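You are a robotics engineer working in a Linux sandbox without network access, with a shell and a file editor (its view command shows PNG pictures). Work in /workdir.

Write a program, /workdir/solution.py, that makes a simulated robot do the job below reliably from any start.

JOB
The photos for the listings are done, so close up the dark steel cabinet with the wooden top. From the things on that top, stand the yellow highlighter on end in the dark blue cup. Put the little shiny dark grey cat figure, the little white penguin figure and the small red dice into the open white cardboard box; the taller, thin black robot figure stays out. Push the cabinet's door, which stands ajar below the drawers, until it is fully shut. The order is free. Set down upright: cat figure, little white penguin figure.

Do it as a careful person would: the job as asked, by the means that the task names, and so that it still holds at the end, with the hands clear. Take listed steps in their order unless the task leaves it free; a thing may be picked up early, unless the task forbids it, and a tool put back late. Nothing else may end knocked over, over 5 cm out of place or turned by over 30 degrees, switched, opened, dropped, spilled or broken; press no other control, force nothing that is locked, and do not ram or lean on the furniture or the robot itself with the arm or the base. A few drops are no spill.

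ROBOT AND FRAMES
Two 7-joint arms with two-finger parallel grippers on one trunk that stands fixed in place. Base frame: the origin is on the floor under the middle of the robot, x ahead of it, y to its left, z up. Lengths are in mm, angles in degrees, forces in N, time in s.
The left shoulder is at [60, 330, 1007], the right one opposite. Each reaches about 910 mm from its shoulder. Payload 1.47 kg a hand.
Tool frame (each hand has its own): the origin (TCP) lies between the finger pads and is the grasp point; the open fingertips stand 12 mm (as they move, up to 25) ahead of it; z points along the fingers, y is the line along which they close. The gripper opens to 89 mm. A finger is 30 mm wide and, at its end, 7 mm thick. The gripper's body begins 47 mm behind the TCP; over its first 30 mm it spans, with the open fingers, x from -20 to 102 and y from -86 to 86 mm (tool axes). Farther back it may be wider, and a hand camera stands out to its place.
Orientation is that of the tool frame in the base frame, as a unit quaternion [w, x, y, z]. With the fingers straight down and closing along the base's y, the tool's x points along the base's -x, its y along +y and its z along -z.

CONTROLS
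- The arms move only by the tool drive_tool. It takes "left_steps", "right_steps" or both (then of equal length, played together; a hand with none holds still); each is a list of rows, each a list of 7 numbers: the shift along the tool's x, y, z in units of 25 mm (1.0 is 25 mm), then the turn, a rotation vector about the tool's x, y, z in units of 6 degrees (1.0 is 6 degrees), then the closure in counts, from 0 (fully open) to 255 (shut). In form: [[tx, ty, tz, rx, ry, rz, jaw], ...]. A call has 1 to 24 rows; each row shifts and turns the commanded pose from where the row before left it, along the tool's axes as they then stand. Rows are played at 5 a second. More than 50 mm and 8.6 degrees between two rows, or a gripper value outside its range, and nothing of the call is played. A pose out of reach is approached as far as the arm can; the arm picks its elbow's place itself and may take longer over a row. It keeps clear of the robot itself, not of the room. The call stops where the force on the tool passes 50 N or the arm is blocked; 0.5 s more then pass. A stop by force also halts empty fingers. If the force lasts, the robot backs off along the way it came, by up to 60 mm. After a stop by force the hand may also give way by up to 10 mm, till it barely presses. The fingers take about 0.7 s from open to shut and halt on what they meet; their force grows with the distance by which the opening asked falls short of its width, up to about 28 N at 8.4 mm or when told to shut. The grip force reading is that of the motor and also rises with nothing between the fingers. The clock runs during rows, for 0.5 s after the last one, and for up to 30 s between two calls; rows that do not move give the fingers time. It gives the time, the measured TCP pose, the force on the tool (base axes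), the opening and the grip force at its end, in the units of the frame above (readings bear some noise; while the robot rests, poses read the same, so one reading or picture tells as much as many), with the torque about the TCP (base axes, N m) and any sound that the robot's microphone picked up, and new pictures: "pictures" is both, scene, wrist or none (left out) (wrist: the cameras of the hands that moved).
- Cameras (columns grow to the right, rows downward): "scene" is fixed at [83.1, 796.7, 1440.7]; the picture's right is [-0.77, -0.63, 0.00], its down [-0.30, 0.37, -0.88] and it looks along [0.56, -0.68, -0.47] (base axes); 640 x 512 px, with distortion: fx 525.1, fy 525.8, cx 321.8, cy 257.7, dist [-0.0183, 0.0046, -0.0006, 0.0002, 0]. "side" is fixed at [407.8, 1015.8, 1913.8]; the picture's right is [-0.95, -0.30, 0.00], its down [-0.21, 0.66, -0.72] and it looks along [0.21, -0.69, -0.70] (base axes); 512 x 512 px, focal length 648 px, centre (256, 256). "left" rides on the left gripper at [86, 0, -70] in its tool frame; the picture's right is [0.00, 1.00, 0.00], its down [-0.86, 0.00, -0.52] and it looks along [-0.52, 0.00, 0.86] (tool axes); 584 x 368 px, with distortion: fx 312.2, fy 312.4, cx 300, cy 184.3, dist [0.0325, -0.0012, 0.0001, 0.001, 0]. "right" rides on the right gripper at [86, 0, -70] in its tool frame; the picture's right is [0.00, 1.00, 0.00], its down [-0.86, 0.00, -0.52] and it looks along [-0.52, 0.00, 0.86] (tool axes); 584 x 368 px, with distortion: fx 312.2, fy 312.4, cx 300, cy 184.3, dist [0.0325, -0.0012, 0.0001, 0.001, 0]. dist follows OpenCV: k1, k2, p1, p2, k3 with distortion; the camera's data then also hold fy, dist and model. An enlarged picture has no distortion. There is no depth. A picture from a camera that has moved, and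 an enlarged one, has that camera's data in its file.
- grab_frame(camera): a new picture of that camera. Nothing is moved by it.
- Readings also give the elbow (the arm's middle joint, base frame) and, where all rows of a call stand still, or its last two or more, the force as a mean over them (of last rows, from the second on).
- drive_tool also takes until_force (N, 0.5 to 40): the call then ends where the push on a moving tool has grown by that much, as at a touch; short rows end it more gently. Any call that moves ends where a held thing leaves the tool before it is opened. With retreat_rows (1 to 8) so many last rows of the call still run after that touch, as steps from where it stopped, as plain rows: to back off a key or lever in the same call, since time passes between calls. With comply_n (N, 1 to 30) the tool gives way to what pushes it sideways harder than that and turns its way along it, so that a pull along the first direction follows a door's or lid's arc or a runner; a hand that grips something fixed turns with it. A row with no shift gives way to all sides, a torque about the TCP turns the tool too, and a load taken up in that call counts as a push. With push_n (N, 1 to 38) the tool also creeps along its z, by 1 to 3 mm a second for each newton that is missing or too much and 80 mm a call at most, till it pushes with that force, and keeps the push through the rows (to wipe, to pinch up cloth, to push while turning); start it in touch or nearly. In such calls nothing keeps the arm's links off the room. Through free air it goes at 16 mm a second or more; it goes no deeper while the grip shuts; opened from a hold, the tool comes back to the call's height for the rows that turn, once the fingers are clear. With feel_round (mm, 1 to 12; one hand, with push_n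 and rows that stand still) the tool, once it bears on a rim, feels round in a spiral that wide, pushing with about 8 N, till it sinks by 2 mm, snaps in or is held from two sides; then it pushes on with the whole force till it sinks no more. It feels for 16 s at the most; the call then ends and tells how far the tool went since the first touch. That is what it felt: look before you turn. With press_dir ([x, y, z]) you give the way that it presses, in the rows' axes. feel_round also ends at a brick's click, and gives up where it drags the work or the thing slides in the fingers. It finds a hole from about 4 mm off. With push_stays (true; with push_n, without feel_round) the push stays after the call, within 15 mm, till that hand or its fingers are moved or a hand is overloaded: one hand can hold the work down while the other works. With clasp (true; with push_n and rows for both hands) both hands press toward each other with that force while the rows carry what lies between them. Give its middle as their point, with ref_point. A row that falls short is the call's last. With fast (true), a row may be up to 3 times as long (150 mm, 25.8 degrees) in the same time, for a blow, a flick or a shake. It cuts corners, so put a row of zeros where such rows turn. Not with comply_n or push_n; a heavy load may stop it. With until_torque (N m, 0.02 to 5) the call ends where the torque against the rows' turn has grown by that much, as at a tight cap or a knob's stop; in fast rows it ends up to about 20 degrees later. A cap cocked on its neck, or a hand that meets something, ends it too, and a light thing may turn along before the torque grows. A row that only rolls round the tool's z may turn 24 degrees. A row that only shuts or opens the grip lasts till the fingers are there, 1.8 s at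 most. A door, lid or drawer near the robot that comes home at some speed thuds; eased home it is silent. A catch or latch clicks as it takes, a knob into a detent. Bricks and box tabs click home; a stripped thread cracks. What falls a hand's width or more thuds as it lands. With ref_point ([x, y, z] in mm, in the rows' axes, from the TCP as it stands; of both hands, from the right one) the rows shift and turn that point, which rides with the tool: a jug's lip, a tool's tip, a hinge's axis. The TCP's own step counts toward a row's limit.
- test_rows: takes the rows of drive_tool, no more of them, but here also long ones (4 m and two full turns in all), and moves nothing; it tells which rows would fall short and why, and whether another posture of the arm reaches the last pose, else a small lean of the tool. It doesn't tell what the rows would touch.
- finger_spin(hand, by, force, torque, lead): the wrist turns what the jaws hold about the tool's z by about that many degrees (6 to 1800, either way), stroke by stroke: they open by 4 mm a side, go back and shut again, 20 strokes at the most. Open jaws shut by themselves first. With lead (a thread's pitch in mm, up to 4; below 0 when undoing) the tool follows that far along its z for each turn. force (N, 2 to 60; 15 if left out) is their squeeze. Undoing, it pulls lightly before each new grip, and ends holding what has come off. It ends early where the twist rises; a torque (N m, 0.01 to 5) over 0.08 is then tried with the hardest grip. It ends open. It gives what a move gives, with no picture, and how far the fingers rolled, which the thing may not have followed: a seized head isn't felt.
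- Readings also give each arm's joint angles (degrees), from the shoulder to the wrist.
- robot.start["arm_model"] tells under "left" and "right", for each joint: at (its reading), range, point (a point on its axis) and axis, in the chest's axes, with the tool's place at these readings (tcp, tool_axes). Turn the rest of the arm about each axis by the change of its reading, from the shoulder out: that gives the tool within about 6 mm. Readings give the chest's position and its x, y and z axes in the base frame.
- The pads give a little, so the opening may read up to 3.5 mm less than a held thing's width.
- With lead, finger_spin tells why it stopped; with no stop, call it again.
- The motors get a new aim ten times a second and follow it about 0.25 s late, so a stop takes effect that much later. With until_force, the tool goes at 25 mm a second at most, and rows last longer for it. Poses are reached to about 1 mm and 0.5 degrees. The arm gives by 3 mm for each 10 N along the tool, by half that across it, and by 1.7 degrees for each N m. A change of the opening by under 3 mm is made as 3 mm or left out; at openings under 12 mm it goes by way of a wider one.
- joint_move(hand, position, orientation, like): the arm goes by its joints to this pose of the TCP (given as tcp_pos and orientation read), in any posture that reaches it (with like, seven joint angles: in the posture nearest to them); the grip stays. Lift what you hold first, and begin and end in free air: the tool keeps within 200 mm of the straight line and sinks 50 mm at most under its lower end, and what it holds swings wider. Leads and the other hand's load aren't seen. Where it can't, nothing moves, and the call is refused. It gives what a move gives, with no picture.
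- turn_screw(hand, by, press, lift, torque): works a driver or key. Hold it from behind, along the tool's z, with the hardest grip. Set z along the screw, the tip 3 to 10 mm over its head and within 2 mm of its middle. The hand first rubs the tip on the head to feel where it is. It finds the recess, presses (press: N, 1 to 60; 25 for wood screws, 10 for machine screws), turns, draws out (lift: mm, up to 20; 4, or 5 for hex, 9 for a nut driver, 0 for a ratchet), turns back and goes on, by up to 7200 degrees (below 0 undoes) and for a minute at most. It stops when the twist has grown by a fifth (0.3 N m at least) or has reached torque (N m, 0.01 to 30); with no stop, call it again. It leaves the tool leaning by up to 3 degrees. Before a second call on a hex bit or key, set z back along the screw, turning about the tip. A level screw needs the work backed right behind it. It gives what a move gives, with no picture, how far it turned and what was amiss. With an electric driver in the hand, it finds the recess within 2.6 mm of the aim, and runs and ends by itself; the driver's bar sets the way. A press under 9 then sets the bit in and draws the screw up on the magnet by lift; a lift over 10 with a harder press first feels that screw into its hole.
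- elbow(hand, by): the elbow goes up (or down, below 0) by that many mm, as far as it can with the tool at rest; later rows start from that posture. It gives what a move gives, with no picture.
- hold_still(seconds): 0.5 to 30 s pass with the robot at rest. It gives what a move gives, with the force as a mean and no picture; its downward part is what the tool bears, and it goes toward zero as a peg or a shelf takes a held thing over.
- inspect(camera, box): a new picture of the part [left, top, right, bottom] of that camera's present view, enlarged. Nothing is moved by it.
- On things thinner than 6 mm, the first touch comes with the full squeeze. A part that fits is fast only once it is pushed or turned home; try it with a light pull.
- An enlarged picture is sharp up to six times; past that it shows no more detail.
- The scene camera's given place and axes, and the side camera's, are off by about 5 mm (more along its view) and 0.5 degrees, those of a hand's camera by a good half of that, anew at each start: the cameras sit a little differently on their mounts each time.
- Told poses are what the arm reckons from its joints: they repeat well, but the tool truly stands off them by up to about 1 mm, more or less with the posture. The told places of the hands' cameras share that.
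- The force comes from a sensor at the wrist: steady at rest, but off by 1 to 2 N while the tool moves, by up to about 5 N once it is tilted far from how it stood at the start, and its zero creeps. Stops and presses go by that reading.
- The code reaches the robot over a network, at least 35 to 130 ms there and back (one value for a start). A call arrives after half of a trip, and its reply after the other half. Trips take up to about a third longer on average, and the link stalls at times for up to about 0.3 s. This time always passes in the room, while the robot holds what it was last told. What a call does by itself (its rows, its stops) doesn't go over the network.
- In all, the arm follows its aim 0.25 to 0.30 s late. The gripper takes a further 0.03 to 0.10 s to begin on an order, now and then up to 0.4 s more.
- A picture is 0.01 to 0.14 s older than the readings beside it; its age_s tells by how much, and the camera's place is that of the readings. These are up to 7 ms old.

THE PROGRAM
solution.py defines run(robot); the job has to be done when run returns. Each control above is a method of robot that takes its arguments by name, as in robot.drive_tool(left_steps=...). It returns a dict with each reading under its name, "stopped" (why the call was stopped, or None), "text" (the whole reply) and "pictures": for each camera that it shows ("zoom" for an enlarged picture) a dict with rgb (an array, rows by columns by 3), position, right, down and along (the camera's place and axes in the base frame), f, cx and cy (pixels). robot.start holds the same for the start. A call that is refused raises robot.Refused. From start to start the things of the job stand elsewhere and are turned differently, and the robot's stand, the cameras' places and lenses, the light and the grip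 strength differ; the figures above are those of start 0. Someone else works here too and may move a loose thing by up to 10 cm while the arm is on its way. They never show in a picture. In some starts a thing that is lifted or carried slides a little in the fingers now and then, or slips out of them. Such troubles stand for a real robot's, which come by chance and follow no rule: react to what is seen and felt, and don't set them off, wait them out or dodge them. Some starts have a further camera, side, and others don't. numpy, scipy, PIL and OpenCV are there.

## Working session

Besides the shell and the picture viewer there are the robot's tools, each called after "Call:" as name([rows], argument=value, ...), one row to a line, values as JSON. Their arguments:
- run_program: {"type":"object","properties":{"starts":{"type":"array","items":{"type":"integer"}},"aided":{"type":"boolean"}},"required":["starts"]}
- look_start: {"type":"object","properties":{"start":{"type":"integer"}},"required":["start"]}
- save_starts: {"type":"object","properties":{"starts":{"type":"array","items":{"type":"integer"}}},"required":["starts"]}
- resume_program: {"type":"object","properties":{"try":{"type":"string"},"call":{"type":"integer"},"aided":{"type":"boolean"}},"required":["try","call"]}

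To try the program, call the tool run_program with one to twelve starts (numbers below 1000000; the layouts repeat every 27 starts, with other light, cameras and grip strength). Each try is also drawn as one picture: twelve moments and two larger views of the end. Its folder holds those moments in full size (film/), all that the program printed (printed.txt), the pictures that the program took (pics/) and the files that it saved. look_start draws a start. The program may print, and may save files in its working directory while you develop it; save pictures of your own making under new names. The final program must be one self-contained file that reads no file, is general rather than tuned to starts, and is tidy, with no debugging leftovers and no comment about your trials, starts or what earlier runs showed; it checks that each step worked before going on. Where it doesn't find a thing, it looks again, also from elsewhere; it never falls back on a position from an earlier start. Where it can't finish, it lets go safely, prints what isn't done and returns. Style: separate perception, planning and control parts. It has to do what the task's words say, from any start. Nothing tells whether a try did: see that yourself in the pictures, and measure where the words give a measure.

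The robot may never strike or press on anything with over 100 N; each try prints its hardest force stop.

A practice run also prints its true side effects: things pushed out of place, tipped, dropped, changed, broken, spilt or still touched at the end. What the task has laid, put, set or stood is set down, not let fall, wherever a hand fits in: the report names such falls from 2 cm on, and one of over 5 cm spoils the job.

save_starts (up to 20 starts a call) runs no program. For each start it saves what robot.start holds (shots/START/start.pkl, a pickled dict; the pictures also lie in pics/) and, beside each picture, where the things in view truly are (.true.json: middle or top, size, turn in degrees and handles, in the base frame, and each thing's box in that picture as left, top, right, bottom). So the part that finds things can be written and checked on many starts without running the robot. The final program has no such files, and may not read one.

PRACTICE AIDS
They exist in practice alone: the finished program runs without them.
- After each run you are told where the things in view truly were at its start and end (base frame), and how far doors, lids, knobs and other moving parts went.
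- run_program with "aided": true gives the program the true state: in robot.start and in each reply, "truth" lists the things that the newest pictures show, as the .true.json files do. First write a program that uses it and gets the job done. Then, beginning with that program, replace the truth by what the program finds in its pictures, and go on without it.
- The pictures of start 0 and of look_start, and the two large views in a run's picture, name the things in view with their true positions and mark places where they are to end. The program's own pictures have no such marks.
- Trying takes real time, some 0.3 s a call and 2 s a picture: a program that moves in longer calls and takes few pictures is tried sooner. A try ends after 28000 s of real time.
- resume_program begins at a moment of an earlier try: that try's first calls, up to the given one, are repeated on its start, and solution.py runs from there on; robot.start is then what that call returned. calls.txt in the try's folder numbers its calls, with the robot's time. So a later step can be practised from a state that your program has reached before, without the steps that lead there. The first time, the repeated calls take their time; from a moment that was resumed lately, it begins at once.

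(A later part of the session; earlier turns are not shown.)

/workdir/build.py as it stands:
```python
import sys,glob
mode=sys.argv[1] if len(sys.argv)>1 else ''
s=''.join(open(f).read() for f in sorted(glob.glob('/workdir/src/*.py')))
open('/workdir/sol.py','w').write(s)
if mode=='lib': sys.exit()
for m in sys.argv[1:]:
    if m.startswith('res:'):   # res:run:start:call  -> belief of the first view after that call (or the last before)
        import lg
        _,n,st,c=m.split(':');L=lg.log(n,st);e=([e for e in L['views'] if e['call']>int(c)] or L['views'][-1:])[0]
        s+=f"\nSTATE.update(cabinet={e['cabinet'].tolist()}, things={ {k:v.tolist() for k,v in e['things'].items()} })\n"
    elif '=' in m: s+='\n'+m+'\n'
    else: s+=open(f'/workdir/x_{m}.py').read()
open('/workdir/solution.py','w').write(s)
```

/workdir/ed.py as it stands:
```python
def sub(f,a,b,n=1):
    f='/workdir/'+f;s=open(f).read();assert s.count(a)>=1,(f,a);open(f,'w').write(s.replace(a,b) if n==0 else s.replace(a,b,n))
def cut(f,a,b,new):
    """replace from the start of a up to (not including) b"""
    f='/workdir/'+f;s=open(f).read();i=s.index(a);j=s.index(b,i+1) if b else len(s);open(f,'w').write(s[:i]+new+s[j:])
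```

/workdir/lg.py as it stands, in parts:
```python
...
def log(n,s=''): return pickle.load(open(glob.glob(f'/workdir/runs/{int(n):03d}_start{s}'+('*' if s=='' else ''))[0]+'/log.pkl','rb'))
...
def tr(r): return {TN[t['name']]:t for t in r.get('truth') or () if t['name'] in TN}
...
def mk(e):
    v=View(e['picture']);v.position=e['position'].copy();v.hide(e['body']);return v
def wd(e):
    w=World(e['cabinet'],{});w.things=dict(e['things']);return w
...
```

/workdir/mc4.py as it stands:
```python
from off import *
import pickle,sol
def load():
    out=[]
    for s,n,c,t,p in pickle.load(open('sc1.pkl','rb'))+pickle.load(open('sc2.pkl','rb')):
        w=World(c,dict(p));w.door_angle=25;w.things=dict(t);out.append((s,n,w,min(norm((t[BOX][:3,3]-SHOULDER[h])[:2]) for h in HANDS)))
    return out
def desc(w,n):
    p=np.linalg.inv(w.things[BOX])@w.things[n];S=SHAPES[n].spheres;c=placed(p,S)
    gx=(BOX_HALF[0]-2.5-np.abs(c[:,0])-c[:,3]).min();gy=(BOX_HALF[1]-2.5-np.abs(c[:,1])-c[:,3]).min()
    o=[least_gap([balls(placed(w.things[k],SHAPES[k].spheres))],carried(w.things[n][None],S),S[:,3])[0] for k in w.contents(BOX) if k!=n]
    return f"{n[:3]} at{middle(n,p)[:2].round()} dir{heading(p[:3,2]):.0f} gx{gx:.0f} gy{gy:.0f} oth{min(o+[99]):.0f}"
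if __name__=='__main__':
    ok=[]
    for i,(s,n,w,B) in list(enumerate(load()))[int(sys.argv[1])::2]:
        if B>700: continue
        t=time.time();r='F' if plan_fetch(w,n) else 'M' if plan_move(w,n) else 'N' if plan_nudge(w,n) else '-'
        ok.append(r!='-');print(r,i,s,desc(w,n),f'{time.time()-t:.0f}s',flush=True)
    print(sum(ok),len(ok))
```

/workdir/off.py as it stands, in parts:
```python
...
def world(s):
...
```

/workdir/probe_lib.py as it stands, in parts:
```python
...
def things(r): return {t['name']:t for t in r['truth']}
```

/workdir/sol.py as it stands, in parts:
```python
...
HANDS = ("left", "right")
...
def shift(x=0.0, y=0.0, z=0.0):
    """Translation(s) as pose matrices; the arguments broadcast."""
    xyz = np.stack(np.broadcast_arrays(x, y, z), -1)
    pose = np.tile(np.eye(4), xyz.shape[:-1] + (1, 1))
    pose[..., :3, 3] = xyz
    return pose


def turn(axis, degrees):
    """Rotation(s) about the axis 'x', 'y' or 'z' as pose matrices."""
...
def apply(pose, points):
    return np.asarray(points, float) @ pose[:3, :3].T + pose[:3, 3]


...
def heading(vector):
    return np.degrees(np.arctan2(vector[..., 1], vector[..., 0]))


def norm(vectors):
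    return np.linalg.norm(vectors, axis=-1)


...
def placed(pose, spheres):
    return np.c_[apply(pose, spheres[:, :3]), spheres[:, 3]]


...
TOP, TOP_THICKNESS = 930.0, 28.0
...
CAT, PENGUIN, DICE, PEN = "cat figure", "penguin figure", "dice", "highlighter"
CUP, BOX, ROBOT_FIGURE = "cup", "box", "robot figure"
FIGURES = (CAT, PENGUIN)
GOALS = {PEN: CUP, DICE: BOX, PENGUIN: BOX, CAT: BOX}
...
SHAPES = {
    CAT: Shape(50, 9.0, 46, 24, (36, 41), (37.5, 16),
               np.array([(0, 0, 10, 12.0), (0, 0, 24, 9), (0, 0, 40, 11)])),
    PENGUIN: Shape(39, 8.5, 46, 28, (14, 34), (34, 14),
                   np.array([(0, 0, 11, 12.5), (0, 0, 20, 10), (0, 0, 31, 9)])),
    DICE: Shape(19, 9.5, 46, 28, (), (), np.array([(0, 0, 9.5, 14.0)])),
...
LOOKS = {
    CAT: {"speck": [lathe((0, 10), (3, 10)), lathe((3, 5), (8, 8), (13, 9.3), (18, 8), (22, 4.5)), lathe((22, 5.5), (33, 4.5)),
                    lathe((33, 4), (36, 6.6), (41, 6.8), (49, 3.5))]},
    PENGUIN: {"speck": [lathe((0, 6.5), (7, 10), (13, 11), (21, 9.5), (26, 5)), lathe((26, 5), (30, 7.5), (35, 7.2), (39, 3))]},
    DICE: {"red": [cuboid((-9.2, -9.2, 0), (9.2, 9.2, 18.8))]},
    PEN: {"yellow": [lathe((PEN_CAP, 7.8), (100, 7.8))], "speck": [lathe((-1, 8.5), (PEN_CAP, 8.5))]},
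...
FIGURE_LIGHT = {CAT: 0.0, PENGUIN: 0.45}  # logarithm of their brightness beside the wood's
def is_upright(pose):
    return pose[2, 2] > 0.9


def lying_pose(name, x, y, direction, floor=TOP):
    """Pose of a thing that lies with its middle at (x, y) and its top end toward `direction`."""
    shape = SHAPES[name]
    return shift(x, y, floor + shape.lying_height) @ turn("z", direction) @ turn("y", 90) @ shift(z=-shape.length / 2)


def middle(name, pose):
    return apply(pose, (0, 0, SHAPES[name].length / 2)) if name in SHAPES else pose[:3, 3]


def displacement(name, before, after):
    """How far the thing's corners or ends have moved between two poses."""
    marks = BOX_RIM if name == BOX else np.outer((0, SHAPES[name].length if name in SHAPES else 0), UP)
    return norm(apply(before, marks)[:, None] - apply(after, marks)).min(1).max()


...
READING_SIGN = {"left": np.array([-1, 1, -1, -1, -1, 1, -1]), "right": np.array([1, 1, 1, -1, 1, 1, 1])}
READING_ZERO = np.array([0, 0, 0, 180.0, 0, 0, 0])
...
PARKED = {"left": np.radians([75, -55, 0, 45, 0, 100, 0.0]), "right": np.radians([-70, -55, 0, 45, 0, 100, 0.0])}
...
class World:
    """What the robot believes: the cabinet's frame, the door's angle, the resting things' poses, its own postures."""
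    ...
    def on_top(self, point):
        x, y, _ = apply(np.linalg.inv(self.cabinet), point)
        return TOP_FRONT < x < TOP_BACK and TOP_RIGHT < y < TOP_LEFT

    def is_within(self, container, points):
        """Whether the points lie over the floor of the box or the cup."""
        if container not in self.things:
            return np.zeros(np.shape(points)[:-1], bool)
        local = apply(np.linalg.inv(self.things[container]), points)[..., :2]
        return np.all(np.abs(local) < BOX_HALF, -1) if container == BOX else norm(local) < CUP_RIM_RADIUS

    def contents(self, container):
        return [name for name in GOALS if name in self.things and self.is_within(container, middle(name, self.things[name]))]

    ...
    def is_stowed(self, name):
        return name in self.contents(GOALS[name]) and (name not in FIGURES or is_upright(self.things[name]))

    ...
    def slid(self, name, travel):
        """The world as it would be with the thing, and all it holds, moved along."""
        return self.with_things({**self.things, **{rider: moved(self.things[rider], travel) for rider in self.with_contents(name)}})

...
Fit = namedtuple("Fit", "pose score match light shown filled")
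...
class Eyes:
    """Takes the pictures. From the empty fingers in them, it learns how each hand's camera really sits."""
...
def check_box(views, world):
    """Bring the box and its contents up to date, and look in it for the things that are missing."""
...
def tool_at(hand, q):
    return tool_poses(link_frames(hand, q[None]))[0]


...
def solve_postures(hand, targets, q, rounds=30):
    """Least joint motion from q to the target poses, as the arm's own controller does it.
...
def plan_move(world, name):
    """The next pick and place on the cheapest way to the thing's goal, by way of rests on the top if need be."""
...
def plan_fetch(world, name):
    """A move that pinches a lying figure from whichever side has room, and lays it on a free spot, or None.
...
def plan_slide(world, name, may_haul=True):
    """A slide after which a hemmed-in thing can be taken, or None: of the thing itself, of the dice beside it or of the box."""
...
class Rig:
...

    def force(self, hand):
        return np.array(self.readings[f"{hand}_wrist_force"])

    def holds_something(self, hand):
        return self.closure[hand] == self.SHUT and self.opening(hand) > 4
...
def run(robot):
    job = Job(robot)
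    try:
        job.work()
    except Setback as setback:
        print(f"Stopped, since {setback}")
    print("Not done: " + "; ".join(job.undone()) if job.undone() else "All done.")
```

```bash
cd /workdir && cat mc5.py && OMP_NUM_THREADS=1 python3 - <<'EOF'
from lg import *
import time
for s,calls in ((136,(187,192)),):
    L=log(24,s);E={e['call']:e for e in L['views']};w=wd(E[calls[-1]]);w.postures=dict(PARKED);w.door_angle=25
    check_box([mk(E[k]) for k in calls],w);print(list(w.things))
    for it in range(4):
        t=time.time();m=plan_move(w,PENGUIN) or plan_fetch(w,PENGUIN)
        if m: print('move',m.cost,time.time()-t);break
        u=plan_slide(w,PENGUIN);print(u and (u.name,u.travel,u.cost),time.time()-t)
        if not u: break
        w=w.slid(u.name,u.travel)
EOF
```

```text
from mc4 import *
ok=[]
for i,(s,n,w,B) in list(enumerate(load()))[int(sys.argv[1])::2]:
    if not eval(sys.argv[2]): continue
    t=time.time();out=[];home=w.things[BOX][:3,3];w2,r=play(w,[n],out);back=''
    if norm(w2.things[BOX][:3,3]-home)>1: u=plan_haul_to(w2,home);back=f'back {norm(w2.things[BOX][:3,3]+u.travel-home):.0f} c{u.cost:.1f}' if u else 'NOBACK'
    ok.append(r);print('ok  ' if r else 'FAIL',i,s,f'B{B:.0f}',desc(w,n),' | '.join(o for o in out if o in 'F' or 'by' in o or 'NO' in o),back,f'{time.time()-t:.0f}s',flush=True)
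print(sum(ok),len(ok))
['cup', 'box', 'robot figure', 'cat figure', 'highlighter', 'dice', 'penguin figure']
None 7.3766162395477295
```

```bash
cd /workdir && python3 - <<'EOF'
from ed import *
sub('src/40_control.py','''    def force(self, hand):
        return np.array(self.readings[f"{hand}_wrist_force"])

''','')
EOF
cat > fuzz.py <<'EOF'
# logic fuzzing: kinematic stand-in for the robot, truth-based perception with random faults
import sys,traceback,time,sol,off
from sol import *
class Refused(Exception): pass
class Fake:
    Refused=Refused
    def __init__(s,start,rng,p):
        s.w=off.world(start);s.q=dict(s.w.postures);s.rng=rng;s.p=p;s.op=dict.fromkeys(HANDS,88.9);s.held={};s.n=0;s.ev=[]
        s.start={**s.read(),'pictures':dict(scene=None,left=None,right=None)}
    def read(s,stopped=None):
        r={'stopped':stopped,'heard':'click'};s.n+=1
        assert s.n<2500,'endless'
        for h in HANDS:
            T=tool_at(h,s.q[h]);r[h+'_tcp_pos']=T[:3,3];r[h+'_orientation']=np.roll(Rotation.from_matrix(T[:3,:3]).as_quat(),1)
            r[h+'_joint angles']=READING_SIGN[h]*(np.degrees(s.q[h])-READING_ZERO);r[h+'_gripper_width']=s.op[h]
            if h in s.held: n,G=s.held[h];s.w.things[n]=T@G
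        return r
    def ch(s,k): return s.rng.random()<s.p*k
    def settle(s,n,fell):
        P=s.w.things[n];c=middle(n,P)+np.r_[s.rng.normal(size=2)*25*fell,0]
        if n==PEN and s.w.is_within(CUP,c): s.w.things[n]=s.w.things[CUP]@shift(z=4);return
        fl=TOP+3*bool(s.w.is_within(BOX,c))
        if n==DICE: s.w.things[n]=shift(*c[:2],fl)@turn('z',heading(P[:3,0]))
        elif n in FIGURES and is_upright(P) and not fell: s.w.things[n]=shift(*c[:2],fl)
        else: s.w.things[n]=lying_pose(n,*c[:2],heading(P[:3,2]) if not fell else s.rng.uniform(0,360),fl)
    def fault(s):
        for h in list(s.held):
            if s.ch(0.02): n,_=s.held.pop(h);s.op[h]=0;s.settle(n,1);s.ev.append('slip '+n[:3])
        if s.ch(0.004):
            n=s.rng.choice(list(LOOKS));tr=np.r_[s.rng.normal(size=2)*35,0]
            if n not in [x for x,_ in s.held.values()] and n not in s.w.contents(BOX)+s.w.contents(CUP): s.w.things=s.w.slid(n,tr).things;s.ev.append('move '+n[:3])
        if s.ch(0.004): s.ev.append('ref');raise Refused('no')
    def joint_move(s,hand,position,orientation,like):
        s.fault();s.q[hand]=np.radians(READING_ZERO+READING_SIGN[hand]*np.array(like));return s.read()
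    def grab_frame(s,camera): return {**s.read(),'pictures':{camera:1}}
    def drive_tool(s,until_force=None,**k):
        s.fault();(key,rows),=k.items();h=key.split('_')[0];T=tool_at(h,s.q[h]);assert 0<len(rows)<=24
        stop=s.rng.integers(len(rows)) if s.ch(0.015) and np.abs(np.array(rows)[:,:6]).sum()>0 else -1
        for i,r in enumerate(rows):
            assert norm(r[:3])<=2 and norm(r[3:6])<1.43 and np.isfinite(r).all(),r
            if i==stop: s.ev.append('stop');return s.read('force')
            S=shift(*np.array(r[:3])*25);S[:3,:3]=Rotation.from_rotvec(np.array(r[3:6])*6,degrees=True).as_matrix();T=T@S
            s.q[h]=solve_postures(h,T[None],s.q[h][None])[0][0]
        want=np.interp(rows[-1][6],(0,100,200,255),(88.9,54.1,18.7,0));T=tool_at(h,s.q[h]);s.read()
        if want==0 and s.op[h]>20 and h not in s.held:
            for n in GOALS:
                if norm(placed(s.w.things[n],SHAPES[n].spheres)[:,:3]-apply(T,(0,0,17))).min()<19 and not s.ch(0.1): s.held[h]=(n,np.linalg.inv(T)@s.w.things[n]);break
        if h in s.held and want>0: n,_=s.held.pop(h);s.settle(n,0)
        s.op[h]=17 if h in s.held else want
        return s.read()
def go(start,seed,p):
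    rng=np.random.default_rng(seed);F=Fake(start,rng,p);W=F.w
    class V: pass
    sol.Eyes.view=lambda s,c,pic=None:V()
    def wf(v,q):
        if F.ch(0.2): return None
        w=World(W.cabinet,q);w.door_angle=25;return w
    sol.world_from=wf;sol.find_cabinet=lambda v,g=None:Fit(W.cabinet,1,1,0,1,1)
    def sight(n,v,w,boxed=False):
        inb=n in W.contents(BOX)
        if F.ch(0.08) or inb!=boxed or n in W.contents(CUP) or n in [x for x,_ in F.held.values()] or not W.on_top(middle(n,W.things[n])): return []
        return [Fit(W.things[n],100,0.8,FIGURE_LIGHT.get(n,0),1,1)]
    def trk(n,v,w):
        return None if F.ch(0.04) or displacement(n,w.things[n],W.things[n])>30 else W.things[n]
    sol.sightings=sight;sol.tracked=sol.examined=trk;sol.are_distinct=lambda *a:True
    sol.shows_pen_in_cup=lambda v,w:(w.things[CUP],PEN in W.contents(CUP) and not F.ch(0.1))[1]
    sol.find_door_angle=lambda v,c:25.0 if F.ch(0.3) else None
    out=[];sol.print=lambda x:out.append(x);t=time.time()
    try: sol.run(F)
    except Exception: print(start,seed,F.ev[-5:],traceback.format_exc()[-700:])
    print(start,seed,p,F.n,len(F.ev),[n[:3] for n in GOALS if not W.is_stowed(n)],bool(F.held),out[-1:][0][:110] if out else '',f'{time.time()-t:.0f}s',flush=True)
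for seed in range(int(sys.argv[1]),int(sys.argv[2])): go(seed%27,seed,(1,2,3)[seed%3])
EOF
python3 build.py dev && (OMP_NUM_THREADS=1 timeout 500 python3 fuzz.py 0 3)
```

```text
0 0 1 1557 14 ['pen'] False Not done: the dice is not in the box as asked; the penguin figure is not in the box as asked; the cat figure i 76s
1 1 2 564 9 [] False All done. 23s
2 2 3 13 0 ['hig', 'dic', 'pen', 'cat'] False Not done: the highlighter is not in the cup as asked; the dice is not in the box as asked; the penguin figure  0s
```

```bash
cd /workdir && cp sol.py /tmp/sol_f.py && (OMP_NUM_THREADS=1 nohup nice -n 15 python3 fuzz.py 3 60 > fz.txt 2>&1 &)
```

```text
(no output)
```

Call:
run_program(starts=[200,201,202,203,204,205,206,207,208,209,210,211], aided=true)

```text
start 200: the program ran to its end; ended at 402 s after 256 calls; force stops 0; side effects: none; picture: runs/025_start200/film.png
truly, at the start (base frame, mm): highlighter middle [627.0, -97.0, 937.0], turned 11.0 degrees; pen cup top [621.0, 100.0, 934.0], turned 74.0 degrees; little cat figure middle [630.0, -291.0, 955.0], turned 180.0 degrees; open white box top [815.0, 116.0, 933.0], turned 22.0 degrees; little penguin figure middle [723.0, -178.0, 950.0], turned -141.0 degrees; dice middle [827.0, -118.0, 939.0], turned -5.0 degrees; second cabinet door middle [434.0, -321.0, 382.0], turned to 25.0 degrees (shut 0.0, open 110.0); brush cup middle [621.0, 100.0, 985.0], turned 74.0 degrees
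truly, at the end (base frame, mm): highlighter middle [632.0, 106.0, 981.0], turned -161.0 degrees; little cat figure middle [841.0, 140.0, 958.0], turned -95.0 degrees; open white box top [815.0, 116.0, 933.0], turned 22.0 degrees; little penguin figure middle [829.0, 105.0, 953.0], turned -154.0 degrees; dice middle [786.0, 99.0, 942.0], turned 22.0 degrees; second cabinet door middle [569.0, -346.0, 382.0], turned to -0.0 degrees (shut 0.0, open 110.0); light tent button middle [497.0, -385.0, 1130.0], slid to -0.0 (shut 0.0, open 2.0)
truly, parts that move: second cabinet door turns from 0 (shut) to 110 (open) degrees: 25 at the start, -0 to 25 on the way, -0 at the end; turntable button slides from 0 (shut) to 2 (open) mm: -0 at the start, -0 to -0 on the way, -0 at the end; third cabinet shallow drawer slides from 0 (shut) to 320 (open) mm: 0 at the start, 0 to 0 on the way, 0 at the end; second cabinet shallow drawer slides from 0 (shut) to 320 (open) mm: 0 at the start, 0 to 0 on the way, 0 at the end; second cabinet tool drawer slides from 0 (shut) to 320 (open) mm: 0 at the start, 0 to 0 on the way, 0 at the end; second cabinet lowest drawer slides from 0 (shut) to 320 (open) mm: 0 at the start, 0 to 0 on the way, 0 at the end; third cabinet tool drawer slides from 0 (shut) to 320 (open) mm: 0 at the start, 0 to 0 on the way, 0 at the end; third cabinet lowest drawer slides from 0 (shut) to 320 (open) mm: 0 at the start, 0 to 0 on the way, 0 at the end
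All done.

start 201: the program ran to its end; ended at 930 s after 624 calls; force stops 0; side effects: none; picture: runs/025_start201/film.png
truly, at the start (base frame, mm): highlighter middle [529.0, -134.0, 937.0], turned -110.0 degrees; pen cup top [657.0, -106.0, 934.0], turned 139.0 degrees; little cat figure middle [802.0, -309.0, 955.0], turned 14.0 degrees; open white box top [841.0, 42.0, 933.0], turned 48.0 degrees; little penguin figure middle [555.0, -337.0, 950.0], turned -131.0 degrees; dice middle [714.0, 38.0, 939.0], turned 21.0 degrees; second cabinet door middle [384.0, -371.0, 382.0], turned to 25.0 degrees (shut 0.0, open 110.0); brush cup middle [657.0, -106.0, 985.0], turned 139.0 degrees
truly, at the end (base frame, mm): highlighter middle [657.0, -95.0, 981.0], turned -99.0 degrees; little cat figure middle [839.0, 66.0, 958.0], turned 3.0 degrees; open white box top [844.0, 39.0, 933.0], turned 47.0 degrees; little penguin figure middle [813.0, 15.0, 953.0], turned -157.0 degrees; dice middle [855.0, 24.0, 942.0], turned 54.0 degrees; second cabinet door middle [519.0, -397.0, 382.0], turned to -0.0 degrees (shut 0.0, open 110.0)
truly, parts that move: second cabinet door turns from 0 (shut) to 110 (open) degrees: 25 at the start, -0 to 25 on the way, -0 at the end; turntable button slides from 0 (shut) to 2 (open) mm: -0 at the start, -0 to -0 on the way, -0 at the end; turntable plate turns from 0 (shut) to 360 (open) degrees: -0 at the start, -0 to -0 on the way, -0 at the end; third cabinet shallow drawer slides from 0 (shut) to 320 (open) mm: 0 at the start, 0 to 0 on the way, 0 at the end; second cabinet shallow drawer slides from 0 (shut) to 320 (open) mm: 0 at the start, 0 to 0 on the way, 0 at the end; second cabinet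 tool drawer slides from 0 (shut) to 320 (open) mm: 0 at the start, 0 to 0 on the way, 0 at the end; third cabinet tool drawer slides from 0 (shut) to 320 (open) mm: 0 at the start, 0 to 0 on the way, 0 at the end; third cabinet lowest drawer slides from 0 (shut) to 320 (open) mm: 0 at the start, 0 to 0 on the way, 0 at the end
Looking again, since the dice is not where it was
Looking again, since the penguin figure is not in the hand
Looking again, since the penguin figure is not in the hand
Looking again, since the cat figure is not in the hand
All done.

start 202: the program ran to its end; ended at 448 s after 306 calls; force stops 0; side effects: none; picture: runs/025_start202/film.png
truly, at the start (base frame, mm): highlighter middle [726.0, -14.0, 937.0], turned 139.0 degrees; pen cup top [700.0, 242.0, 934.0], turned 137.0 degrees; little cat figure middle [760.0, -272.0, 955.0], turned -160.0 degrees; open white box top [921.0, 92.0, 933.0], turned -4.0 degrees; little penguin figure middle [706.0, -95.0, 950.0], turned 149.0 degrees; dice middle [704.0, 138.0, 939.0], turned -121.0 degrees; second cabinet door middle [434.0, -321.0, 382.0], turned to 25.0 degrees (shut 0.0, open 110.0); brush cup middle [700.0, 242.0, 985.0], turned 137.0 degrees
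truly, at the end (base frame, mm): highlighter middle [712.0, 248.0, 983.0], turned 26.0 degrees; little cat figure middle [928.0, 80.0, 958.0], turned -85.0 degrees; open white box top [911.0, 92.0, 933.0], turned -4.0 degrees; little penguin figure middle [895.0, 119.0, 953.0], turned 162.0 degrees; dice middle [886.0, 78.0, 942.0], turned 164.0 degrees; second cabinet door middle [569.0, -346.0, 382.0], turned to -0.0 degrees (shut 0.0, open 110.0); light tent button middle [497.0, -385.0, 1130.0], slid to -0.0 (shut 0.0, open 2.0)
truly, parts that move: second cabinet door turns from 0 (shut) to 110 (open) degrees: 25 at the start, -0 to 25 on the way, -0 at the end; turntable button slides from 0 (shut) to 2 (open) mm: -0 at the start, -0 to -0 on the way, -0 at the end; turntable plate turns from 0 (shut) to 360 (open) degrees: -0 at the start, -0 to -0 on the way, -0 at the end; third cabinet shallow drawer slides from 0 (shut) to 320 (open) mm: 0 at the start, 0 to 0 on the way, 0 at the end; second cabinet shallow drawer slides from 0 (shut) to 320 (open) mm: 0 at the start, 0 to 0 on the way, 0 at the end; third cabinet tool drawer slides from 0 (shut) to 320 (open) mm: 0 at the start, 0 to 0 on the way, 0 at the end; third cabinet lowest drawer slides from 0 (shut) to 320 (open) mm: 0 at the start, 0 to 0 on the way, 0 at the end; second cabinet tool drawer slides from 0 (shut) to 320 (open) mm: 0 at the start, 0 to 0 on the way, 0 at the end
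All done.

start 203: the program ran to its end; ended at 346 s after 238 calls; force stops 0; side effects: none; picture: runs/025_start203/film.png
truly, at the start (base frame, mm): highlighter middle [653.0, 23.0, 937.0], turned 173.0 degrees; pen cup top [711.0, 342.0, 934.0], turned -98.0 degrees; little cat figure middle [856.0, -79.0, 955.0], turned -156.0 degrees; open white box top [908.0, 258.0, 933.0], turned 140.0 degrees; little penguin figure middle [720.0, 122.0, 950.0], turned -115.0 degrees; dice middle [861.0, 34.0, 939.0], turned 87.0 degrees; second cabinet door middle [484.0, -171.0, 382.0], turned to 25.0 degrees (shut 0.0, open 110.0); light tent button middle [547.0, -235.0, 1130.0], slid to -0.0 (shut 0.0, open 2.0); turntable button middle [610.0, -415.0, 988.0], slid to -0.0 (shut 0.0, open 2.0)
truly, at the end (base frame, mm): highlighter middle [719.0, 333.0, 983.0], turned -47.0 degrees; pen cup top [711.0, 342.0, 934.0], turned -98.0 degrees; little cat figure middle [926.0, 240.0, 958.0], turned -119.0 degrees; open white box top [908.0, 258.0, 933.0], turned 140.0 degrees; little penguin figure middle [872.0, 269.0, 953.0], turned -165.0 degrees; dice middle [915.0, 279.0, 942.0], turned 85.0 degrees; second cabinet door middle [619.0, -197.0, 382.0], turned to -0.0 degrees (shut 0.0, open 110.0)
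truly, parts that move: second cabinet door turns from 0 (shut) to 110 (open) degrees: 25 at the start, -0 to 25 on the way, -0 at the end; light tent button slides from 0 (shut) to 2 (open) mm: -0 at the start, -0 to -0 on the way, -0 at the end; turntable button slides from 0 (shut) to 2 (open) mm: -0 at the start, -0 to -0 on the way, -0 at the end; turntable plate turns from 0 (shut) to 360 (open) degrees: -0 at the start, -0 to -0 on the way, -0 at the end; third cabinet shallow drawer slides from 0 (shut) to 320 (open) mm: 0 at the start, 0 to 0 on the way, 0 at the end; second cabinet shallow drawer slides from 0 (shut) to 320 (open) mm: 0 at the start, 0 to 0 on the way, 0 at the end; second cabinet tool drawer slides from 0 (shut) to 320 (open) mm: 0 at the start, 0 to 0 on the way, 0 at the end; second cabinet lowest drawer slides from 0 (shut) to 320 (open) mm: 0 at the start, 0 to 0 on the way, 0 at the end
All done.

start 204: the program ran to its end; ended at 434 s after 283 calls; force stops 0; side effects: none; picture: runs/025_start204/film.png
truly, at the start (base frame, mm): highlighter middle [727.0, -379.0, 937.0], turned 157.0 degrees; pen cup top [636.0, 170.0, 934.0], turned -169.0 degrees; little cat figure middle [767.0, -168.0, 955.0], turned 114.0 degrees; open white box top [786.0, -6.0, 933.0], turned 96.0 degrees; little penguin figure middle [774.0, -270.0, 950.0], turned -70.0 degrees; dice middle [820.0, -207.0, 939.0], turned 2.0 degrees; second cabinet door middle [434.0, -421.0, 382.0], turned to 25.0 degrees (shut 0.0, open 110.0); light tent button middle [497.0, -485.0, 1130.0], slid to -0.0 (shut 0.0, open 2.0); brush cup middle [636.0, 170.0, 985.0], turned -169.0 degrees
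truly, at the end (base frame, mm): highlighter middle [639.0, 174.0, 983.0], turned 124.0 degrees; little cat figure middle [777.0, 27.0, 958.0], turned 161.0 degrees; open white box top [786.0, -6.0, 933.0], turned 96.0 degrees; little penguin figure middle [775.0, -48.0, 953.0], turned -40.0 degrees; dice middle [796.0, -9.0, 942.0], turned 9.0 degrees; second cabinet door middle [569.0, -447.0, 382.0], turned to -0.0 degrees (shut 0.0, open 110.0); light tent button middle [497.0, -485.0, 1130.0], slid to -0.0 (shut 0.0, open 2.0)
truly, parts that move: second cabinet door turns from 0 (shut) to 110 (open) degrees: 25 at the start, -0 to 25 on the way, -0 at the end; light tent button slides from 0 (shut) to 2 (open) mm: -0 at the start, -0 to -0 on the way, -0 at the end; third cabinet shallow drawer slides from 0 (shut) to 320 (open) mm: 0 at the start, 0 to 0 on the way, 0 at the end; turntable button slides from 0 (shut) to 2 (open) mm: -0 at the start, -0 to -0 on the way, -0 at the end; turntable plate turns from 0 (shut) to 360 (open) degrees: -0 at the start, -0 to -0 on the way, -0 at the end; second cabinet shallow drawer slides from 0 (shut) to 320 (open) mm: 0 at the start, 0 to 0 on the way, 0 at the end; second cabinet tool drawer slides from 0 (shut) to 320 (open) mm: 0 at the start, 0 to 0 on the way, 0 at the end; second cabinet lowest drawer slides from 0 (shut) to 320 (open) mm: 0 at the start, 0 to 0 on the way, 0 at the end
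All done.

start 205: the program ran to its end; ended at 380 s after 263 calls; force stops 0; side effects: none; picture: runs/025_start205/film.png
truly, at the start (base frame, mm): highlighter middle [305.0, 577.0, 937.0], turned -156.0 degrees; little cat figure middle [378.0, 545.0, 955.0], turned -2.0 degrees; open white box top [428.0, 835.0, 933.0], turned -43.0 degrees; little penguin figure middle [419.0, 577.0, 950.0], turned 28.0 degrees; dice middle [362.0, 769.0, 939.0], turned -159.0 degrees; second cabinet door middle [393.0, 222.0, 382.0], turned to 25.0 degrees (shut 0.0, open 110.0); brush cup middle [208.0, 666.0, 985.0], turned 18.0 degrees; turntable button middle [654.0, 138.0, 988.0], slid to -0.0 (shut 0.0, open 2.0); light tent plug middle [614.0, 826.0, 1060.0], turned -45.0 degrees; light tent cord middle [623.0, 693.0, 946.0]; open box middle [428.0, 835.0, 960.0], turned -43.0 degrees
truly, at the end (base frame, mm): highlighter middle [215.0, 654.0, 981.0], turned 122.0 degrees; little cat figure middle [460.0, 796.0, 958.0], turned -33.0 degrees; open white box top [428.0, 835.0, 933.0], turned -43.0 degrees; little penguin figure middle [408.0, 856.0, 953.0], turned 7.0 degrees; dice middle [455.0, 836.0, 942.0], turned -171.0 degrees; second cabinet door middle [506.0, 299.0, 382.0], turned to -0.0 degrees (shut 0.0, open 110.0); brush cup middle [208.0, 666.0, 985.0], turned 18.0 degrees
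truly, parts that move: second cabinet door turns from 0 (shut) to 110 (open) degrees: 25 at the start, 0 to 25 on the way, -0 at the end; turntable button slides from 0 (shut) to 2 (open) mm: -0 at the start, -0 to -0 on the way, -0 at the end; third cabinet shallow drawer slides from 0 (shut) to 320 (open) mm: 0 at the start, 0 to 0 on the way, 0 at the end; second cabinet shallow drawer slides from 0 (shut) to 320 (open) mm: 0 at the start, 0 to 0 on the way, 0 at the end; third cabinet tool drawer slides from 0 (shut) to 320 (open) mm: 0 at the start, 0 to 0 on the way, 0 at the end; second cabinet tool drawer slides from 0 (shut) to 320 (open) mm: 0 at the start, 0 to 0 on the way, 0 at the end; third cabinet lowest drawer slides from 0 (shut) to 320 (open) mm: 0 at the start, 0 to 0 on the way, 0 at the end; turntable plate turns from 0 (shut) to 360 (open) degrees: -0 at the start, -0 to -0 on the way, -0 at the end
All done.

start 206: the program ran to its end; ended at 553 s after 384 calls; force stops 0; side effects: none; picture: runs/025_start206/film.png
truly, at the start (base frame, mm): highlighter middle [771.0, 41.0, 937.0], turned -99.0 degrees; pen cup top [654.0, 305.0, 934.0], turned 110.0 degrees; little cat figure middle [694.0, 104.0, 955.0], turned -173.0 degrees; little penguin figure middle [690.0, -95.0, 950.0], turned 23.0 degrees; dice middle [759.0, 236.0, 939.0], turned -52.0 degrees; second cabinet door middle [484.0, -171.0, 382.0], turned to 25.0 degrees (shut 0.0, open 110.0); light tent button middle [547.0, -235.0, 1130.0], slid to -0.0 (shut 0.0, open 2.0); brush cup middle [654.0, 305.0, 985.0], turned 110.0 degrees
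truly, at the end (base frame, mm): highlighter middle [659.0, 320.0, 982.0], turned -136.0 degrees; pen cup top [654.0, 305.0, 934.0], turned 110.0 degrees; little cat figure middle [880.0, 217.0, 958.0], turned -103.0 degrees; little penguin figure middle [916.0, 285.0, 953.0], turned 110.0 degrees; dice middle [909.0, 239.0, 942.0], turned -102.0 degrees; second cabinet door middle [619.0, -196.0, 382.0], turned to -0.0 degrees (shut 0.0, open 110.0)
truly, parts that move: second cabinet door turns from 0 (shut) to 110 (open) degrees: 25 at the start, -0 to 25 on the way, -0 at the end; light tent button slides from 0 (shut) to 2 (open) mm: -0 at the start, -0 to -0 on the way, -0 at the end; turntable plate turns from 0 (shut) to 360 (open) degrees: -0 at the start, -0 to -0 on the way, -0 at the end; third cabinet shallow drawer slides from 0 (shut) to 320 (open) mm: 0 at the start, 0 to 0 on the way, 0 at the end; second cabinet shallow drawer slides from 0 (shut) to 320 (open) mm: 0 at the start, 0 to 0 on the way, 0 at the end; second cabinet tool drawer slides from 0 (shut) to 320 (open) mm: 0 at the start, 0 to 0 on the way, 0 at the end; second cabinet lowest drawer slides from 0 (shut) to 320 (open) mm: 0 at the start, 0 to 0 on the way, 0 at the end; third cabinet tool drawer slides from 0 (shut) to 320 (open) mm: 0 at the start, 0 to 0 on the way, 0 at the end
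Looking again, since the penguin figure is not in the hand
All done.

start 207: the program ran to its end; ended at 434 s after 286 calls; force stops 0; side effects: none; picture: runs/025_start207/film.png
truly, at the start (base frame, mm): highlighter middle [672.0, 119.0, 937.0], turned -58.0 degrees; pen cup top [698.0, 312.0, 934.0], turned -148.0 degrees; little cat figure middle [741.0, -86.0, 955.0], turned -37.0 degrees; open white box top [896.0, 154.0, 933.0], turned -87.0 degrees; little penguin figure middle [639.0, -243.0, 950.0], turned 36.0 degrees; dice middle [659.0, 37.0, 939.0], turned -14.0 degrees; second cabinet door middle [484.0, -271.0, 382.0], turned to 25.0 degrees (shut 0.0, open 110.0); light tent button middle [547.0, -335.0, 1130.0], slid to -0.0 (shut 0.0, open 2.0); turntable plate middle [705.0, -515.0, 1020.0], turned to -0.0 degrees (shut 0.0, open 360.0)
truly, at the end (base frame, mm): highlighter middle [710.0, 307.0, 982.0], turned 156.0 degrees; pen cup top [698.0, 312.0, 934.0], turned -148.0 degrees; little cat figure middle [885.0, 196.0, 958.0], turned -6.0 degrees; open white box top [896.0, 154.0, 933.0], turned -87.0 degrees; little penguin figure middle [896.0, 127.0, 953.0], turned 99.0 degrees; dice middle [917.0, 166.0, 942.0], turned 5.0 degrees; second cabinet door middle [619.0, -296.0, 382.0], turned to -0.0 degrees (shut 0.0, open 110.0)
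truly, parts that move: second cabinet door turns from 0 (shut) to 110 (open) degrees: 25 at the start, -0 to 25 on the way, -0 at the end; light tent button slides from 0 (shut) to 2 (open) mm: -0 at the start, -0 to -0 on the way, -0 at the end; turntable plate turns from 0 (shut) to 360 (open) degrees: -0 at the start, -0 to -0 on the way, -0 at the end; third cabinet shallow drawer slides from 0 (shut) to 320 (open) mm: 0 at the start, 0 to 0 on the way, 0 at the end; third cabinet tool drawer slides from 0 (shut) to 320 (open) mm: 0 at the start, 0 to 0 on the way, 0 at the end; third cabinet lowest drawer slides from 0 (shut) to 320 (open) mm: 0 at the start, 0 to 0 on the way, 0 at the end; second cabinet shallow drawer slides from 0 (shut) to 320 (open) mm: 0 at the start, 0 to 0 on the way, 0 at the end; second cabinet tool drawer slides from 0 (shut) to 320 (open) mm: 0 at the start, 0 to 0 on the way, 0 at the end
Looking again, since the dice is not where it was
All done.

start 208: the program ran to its end; ended at 321 s after 211 calls; force stops 0; side effects: none; picture: runs/025_start208/film.png
truly, at the start (base frame, mm): highlighter middle [656.0, -45.0, 937.0], turned -57.0 degrees; pen cup top [746.0, 78.0, 934.0], turned 143.0 degrees; little cat figure middle [637.0, -190.0, 955.0], turned 102.0 degrees; open white box top [928.0, 239.0, 933.0], turned 159.0 degrees; little penguin figure middle [718.0, -100.0, 950.0], turned 67.0 degrees; dice middle [647.0, 260.0, 939.0], turned -170.0 degrees; second cabinet door middle [434.0, -221.0, 382.0], turned to 25.0 degrees (shut 0.0, open 110.0); light tent button middle [497.0, -285.0, 1130.0], slid to -0.0 (shut 0.0, open 2.0); turntable button middle [560.0, -465.0, 988.0], slid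 to -0.0 (shut 0.0, open 2.0)
truly, at the end (base frame, mm): highlighter middle [749.0, 93.0, 982.0], turned -80.0 degrees; pen cup top [746.0, 78.0, 934.0], turned 143.0 degrees; little cat figure middle [926.0, 226.0, 958.0], turned 172.0 degrees; open white box top [928.0, 239.0, 933.0], turned 159.0 degrees; little penguin figure middle [880.0, 232.0, 953.0], turned 55.0 degrees; dice middle [910.0, 266.0, 942.0], turned -88.0 degrees; second cabinet door middle [569.0, -247.0, 382.0], turned to -0.0 degrees (shut 0.0, open 110.0)
truly, parts that move: second cabinet door turns from 0 (shut) to 110 (open) degrees: 25 at the start, -0 to 25 on the way, -0 at the end; light tent button slides from 0 (shut) to 2 (open) mm: -0 at the start, -0 to -0 on the way, -0 at the end; turntable button slides from 0 (shut) to 2 (open) mm: -0 at the start, -0 to -0 on the way, -0 at the end; turntable plate turns from 0 (shut) to 360 (open) degrees: -0 at the start, -0 to -0 on the way, -0 at the end; third cabinet shallow drawer slides from 0 (shut) to 320 (open) mm: 0 at the start, 0 to 0 on the way, 0 at the end; second cabinet shallow drawer slides from 0 (shut) to 320 (open) mm: 0 at the start, 0 to 0 on the way, 0 at the end; second cabinet tool drawer slides from 0 (shut) to 320 (open) mm: 0 at the start, 0 to 0 on the way, 0 at the end; second cabinet lowest drawer slides from 0 (shut) to 320 (open) mm: 0 at the start, 0 to 0 on the way, 0 at the end
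All done.

start 209: the program ran to its end; ended at 377 s after 263 calls; force stops 0; side effects: none; picture: runs/025_start209/film.png
truly, at the start (base frame, mm): highlighter middle [564.0, 571.0, 937.0], turned 51.0 degrees; pen cup top [258.0, 650.0, 934.0], turned 146.0 degrees; little cat figure middle [467.0, 479.0, 955.0], turned -52.0 degrees; open white box top [401.0, 830.0, 933.0], turned -45.0 degrees; little penguin figure middle [557.0, 454.0, 950.0], turned 97.0 degrees; dice middle [403.0, 683.0, 939.0], turned -38.0 degrees; second cabinet door middle [392.0, 222.0, 382.0], turned to 25.0 degrees (shut 0.0, open 110.0); light tent button middle [483.0, 221.0, 1130.0], slid to -0.0 (shut 0.0, open 2.0); turntable button middle [654.0, 138.0, 988.0], slid to -0.0 (shut 0.0, open 2.0); brush cup middle [258.0, 650.0, 985.0], turned 146.0 degrees
truly, at the end (base frame, mm): highlighter middle [271.0, 659.0, 982.0], turned -121.0 degrees; little cat figure middle [367.0, 838.0, 958.0], turned -71.0 degrees; open white box top [402.0, 832.0, 933.0], turned -44.0 degrees; little penguin figure middle [408.0, 849.0, 953.0], turned -109.0 degrees; dice middle [425.0, 810.0, 942.0], turned -94.0 degrees; second cabinet door middle [506.0, 299.0, 382.0], turned to -0.0 degrees (shut 0.0, open 110.0); brush cup middle [258.0, 650.0, 985.0], turned 146.0 degrees
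truly, parts that move: second cabinet door turns from 0 (shut) to 110 (open) degrees: 25 at the start, -0 to 25 on the way, -0 at the end; light tent button slides from 0 (shut) to 2 (open) mm: -0 at the start, -0 to -0 on the way, -0 at the end; turntable button slides from 0 (shut) to 2 (open) mm: -0 at the start, -0 to -0 on the way, -0 at the end; third cabinet shallow drawer slides from 0 (shut) to 320 (open) mm: 0 at the start, 0 to 0 on the way, 0 at the end; second cabinet shallow drawer slides from 0 (shut) to 320 (open) mm: 0 at the start, 0 to 0 on the way, 0 at the end; turntable plate turns from 0 (shut) to 360 (open) degrees: -0 at the start, -0 to -0 on the way, -0 at the end; second cabinet tool drawer slides from 0 (shut) to 320 (open) mm: 0 at the start, 0 to 0 on the way, 0 at the end; second cabinet lowest drawer slides from 0 (shut) to 320 (open) mm: 0 at the start, 0 to 0 on the way, 0 at the end
All done.

start 210: the program ran to its end; ended at 412 s after 275 calls; force stops 0; side effects: none; picture: runs/025_start210/film.png
truly, at the start (base frame, mm): highlighter middle [605.0, -81.0, 937.0], turned 95.0 degrees; pen cup top [651.0, 163.0, 934.0], turned -88.0 degrees; little cat figure middle [569.0, -279.0, 955.0], turned 48.0 degrees; open white box top [906.0, 88.0, 933.0], turned -170.0 degrees; little penguin figure middle [648.0, -179.0, 950.0], turned 91.0 degrees; dice middle [833.0, -98.0, 939.0], turned -72.0 degrees; second cabinet door middle [434.0, -321.0, 382.0], turned to 25.0 degrees (shut 0.0, open 110.0); brush cup middle [651.0, 163.0, 985.0], turned -88.0 degrees; light tent button middle [497.0, -385.0, 1130.0], slid to -0.0 (shut 0.0, open 2.0)
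truly, at the end (base frame, mm): highlighter middle [656.0, 174.0, 983.0], turned 82.0 degrees; little cat figure middle [897.0, 100.0, 958.0], turned 84.0 degrees; open white box top [906.0, 88.0, 933.0], turned -169.0 degrees; little penguin figure middle [856.0, 99.0, 953.0], turned 147.0 degrees; dice middle [877.0, 61.0, 942.0], turned -106.0 degrees; second cabinet door middle [569.0, -346.0, 382.0], turned to -0.0 degrees (shut 0.0, open 110.0); light tent button middle [497.0, -385.0, 1130.0], slid to -0.0 (shut 0.0, open 2.0)
truly, parts that move: second cabinet door turns from 0 (shut) to 110 (open) degrees: 25 at the start, -0 to 25 on the way, -0 at the end; light tent button slides from 0 (shut) to 2 (open) mm: -0 at the start, -0 to -0 on the way, -0 at the end; turntable button slides from 0 (shut) to 2 (open) mm: -0 at the start, -0 to -0 on the way, -0 at the end; third cabinet shallow drawer slides from 0 (shut) to 320 (open) mm: 0 at the start, 0 to 0 on the way, 0 at the end; second cabinet shallow drawer slides from 0 (shut) to 320 (open) mm: 0 at the start, 0 to 0 on the way, 0 at the end; third cabinet tool drawer slides from 0 (shut) to 320 (open) mm: 0 at the start, 0 to 0 on the way, 0 at the end; second cabinet tool drawer slides from 0 (shut) to 320 (open) mm: 0 at the start, 0 to 0 on the way, 0 at the end; third cabinet lowest drawer slides from 0 (shut) to 320 (open) mm: 0 at the start, 0 to 0 on the way, 0 at the end
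All done.

start 211: the program ran to its end; ended at 464 s after 311 calls; force stops 0; side effects: none; picture: runs/025_start211/film.png
truly, at the start (base frame, mm): highlighter middle [652.0, 41.0, 937.0], turned -27.0 degrees; pen cup top [685.0, 458.0, 934.0], turned -110.0 degrees; little cat figure middle [853.0, 7.0, 955.0], turned 32.0 degrees; open white box top [927.0, 295.0, 933.0], turned 45.0 degrees; little penguin figure middle [779.0, 142.0, 950.0], turned 89.0 degrees; dice middle [741.0, 337.0, 939.0], turned -134.0 degrees; second cabinet door middle [434.0, -121.0, 382.0], turned to 25.0 degrees (shut 0.0, open 110.0); light tent button middle [497.0, -185.0, 1130.0], slid to -0.0 (shut 0.0, open 2.0)
truly, at the end (base frame, mm): highlighter middle [690.0, 470.0, 981.0], turned -104.0 degrees; little cat figure middle [930.0, 309.0, 958.0], turned 57.0 degrees; open white box top [927.0, 295.0, 933.0], turned 45.0 degrees; little penguin figure middle [888.0, 276.0, 953.0], turned 47.0 degrees; dice middle [930.0, 266.0, 942.0], turned -165.0 degrees; second cabinet door middle [569.0, -146.0, 382.0], turned to -0.0 degrees (shut 0.0, open 110.0)
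truly, parts that move: second cabinet door turns from 0 (shut) to 110 (open) degrees: 25 at the start, -0 to 25 on the way, -0 at the end; light tent button slides from 0 (shut) to 2 (open) mm: -0 at the start, -0 to -0 on the way, -0 at the end; turntable button slides from 0 (shut) to 2 (open) mm: -0 at the start, -0 to -0 on the way, -0 at the end; turntable plate turns from 0 (shut) to 360 (open) degrees: -0 at the start, -0 to -0 on the way, -0 at the end; third cabinet shallow drawer slides from 0 (shut) to 320 (open) mm: 0 at the start, 0 to 0 on the way, 0 at the end; second cabinet shallow drawer slides from 0 (shut) to 320 (open) mm: 0 at the start, 0 to 0 on the way, 0 at the end; second cabinet tool drawer slides from 0 (shut) to 320 (open) mm: 0 at the start, 0 to 0 on the way, 0 at the end; second cabinet lowest drawer slides from 0 (shut) to 320 (open) mm: 0 at the start, 0 to 0 on the way, 0 at the end
Looking again, since the highlighter is not in the hand
Looking again, since the penguin figure is not in the hand
All done.
```

```bash
cd /workdir; grep -E "X |STOP|HEARD|TILT|MISS" runs/025_start*/notes.txt | cut -c14-150 | grep -v "little off"; grep -c "" fz.txt; grep -B1 -A12 Traceback fz.txt | cut -c1-200| head -60; grep -E "Error" fz.txt | sort | uniq -c; grep -E " True " fz.txt; python3 - <<'EOF'
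from lg import *
for s in (201,202,209):
    L=log(25,s);last=None
    for i,e in enumerate(L['log']):
        t=tr(e['reply']).get(BOX)
        if t is None or 'top' not in t: continue
        c=np.array(t['top'])
        if last is not None and norm(c-last)>0.9: print(s,i+1,e['tag'],e['control'],c-last)
        last=c
EOF
```

```text
t201/notes.txt:124 #68 pick X the dice is not where it was
t201/notes.txt:237 STOP 163 stopped in row 1 (left hand): the held thing left the tool; the comman
t201/notes.txt:237 #160 set_down X the left hand fell short by 0 mm: stopped in row 1 (left hand): the held thing left the tool; the comm
t201/notes.txt:327 STOP 222 stopped in row 8 (left hand): the held thing left the tool; the comman
t201/notes.txt:327 #207 pick X the penguin figure is not in the hand
t201/notes.txt:570 STOP 393 stopped in row 10 (right hand): the held thing left the tool; the comm
t201/notes.txt:570 #369 pick X the cat figure is not in the hand
t201/notes.txt:588 #393 survey  cat[-3,6]!TILT100 pen/L[2,0] dic[1,0] hig[-2,-13] rob[797,250] cup[-2,-2] box[0,1]
t202/notes.txt:170 #126 look_into_box  box[0,-1] dic[-3,1] pen/L[7,-1]!TILT0 missing []
t206/notes.txt:168 STOP 122 stopped in row 13 (left hand): the held thing left the tool; the comma
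t206/notes.txt:168 #106 pick X the penguin figure is not in the hand
t207/notes.txt:103 #60 pick X the dice is not where it was
t207/notes.txt:118 #70 survey  cat[0,-1] pen/L[6,0]!TILT0 dic[1,0] hig[-13,6] rob[899,351] cup[-1,1] box[1,1]
t211/notes.txt:47 STOP 33 stopped (left hand): the held thing left the tool; the commanded pose 
t211/notes.txt:47 HEARD thud
t211/notes.txt:47 #31 set_down X the left arm left its path: stopped (left hand): the held thing left the tool; the commanded pose is now
t211/notes.txt:196 STOP 141 stopped (left hand): the held thing left the tool; the commanded pose 
t211/notes.txt:196 HEARD thud
t211/notes.txt:196 #140 set_down X the left arm left its path: stopped (left hand): the held thing left the tool; the commanded pose is n
52
      1 AssertionError: endless
201 319 pick joint_move [-154.   89.    0.]
201 497 survey joint_move [157. -92.   0.]
202 173 pick joint_move [-173.  -48.    0.]
202 254 look_at_door joint_move [163.  48.   0.]
209 112 pick joint_move [1. 2. 0.]
```

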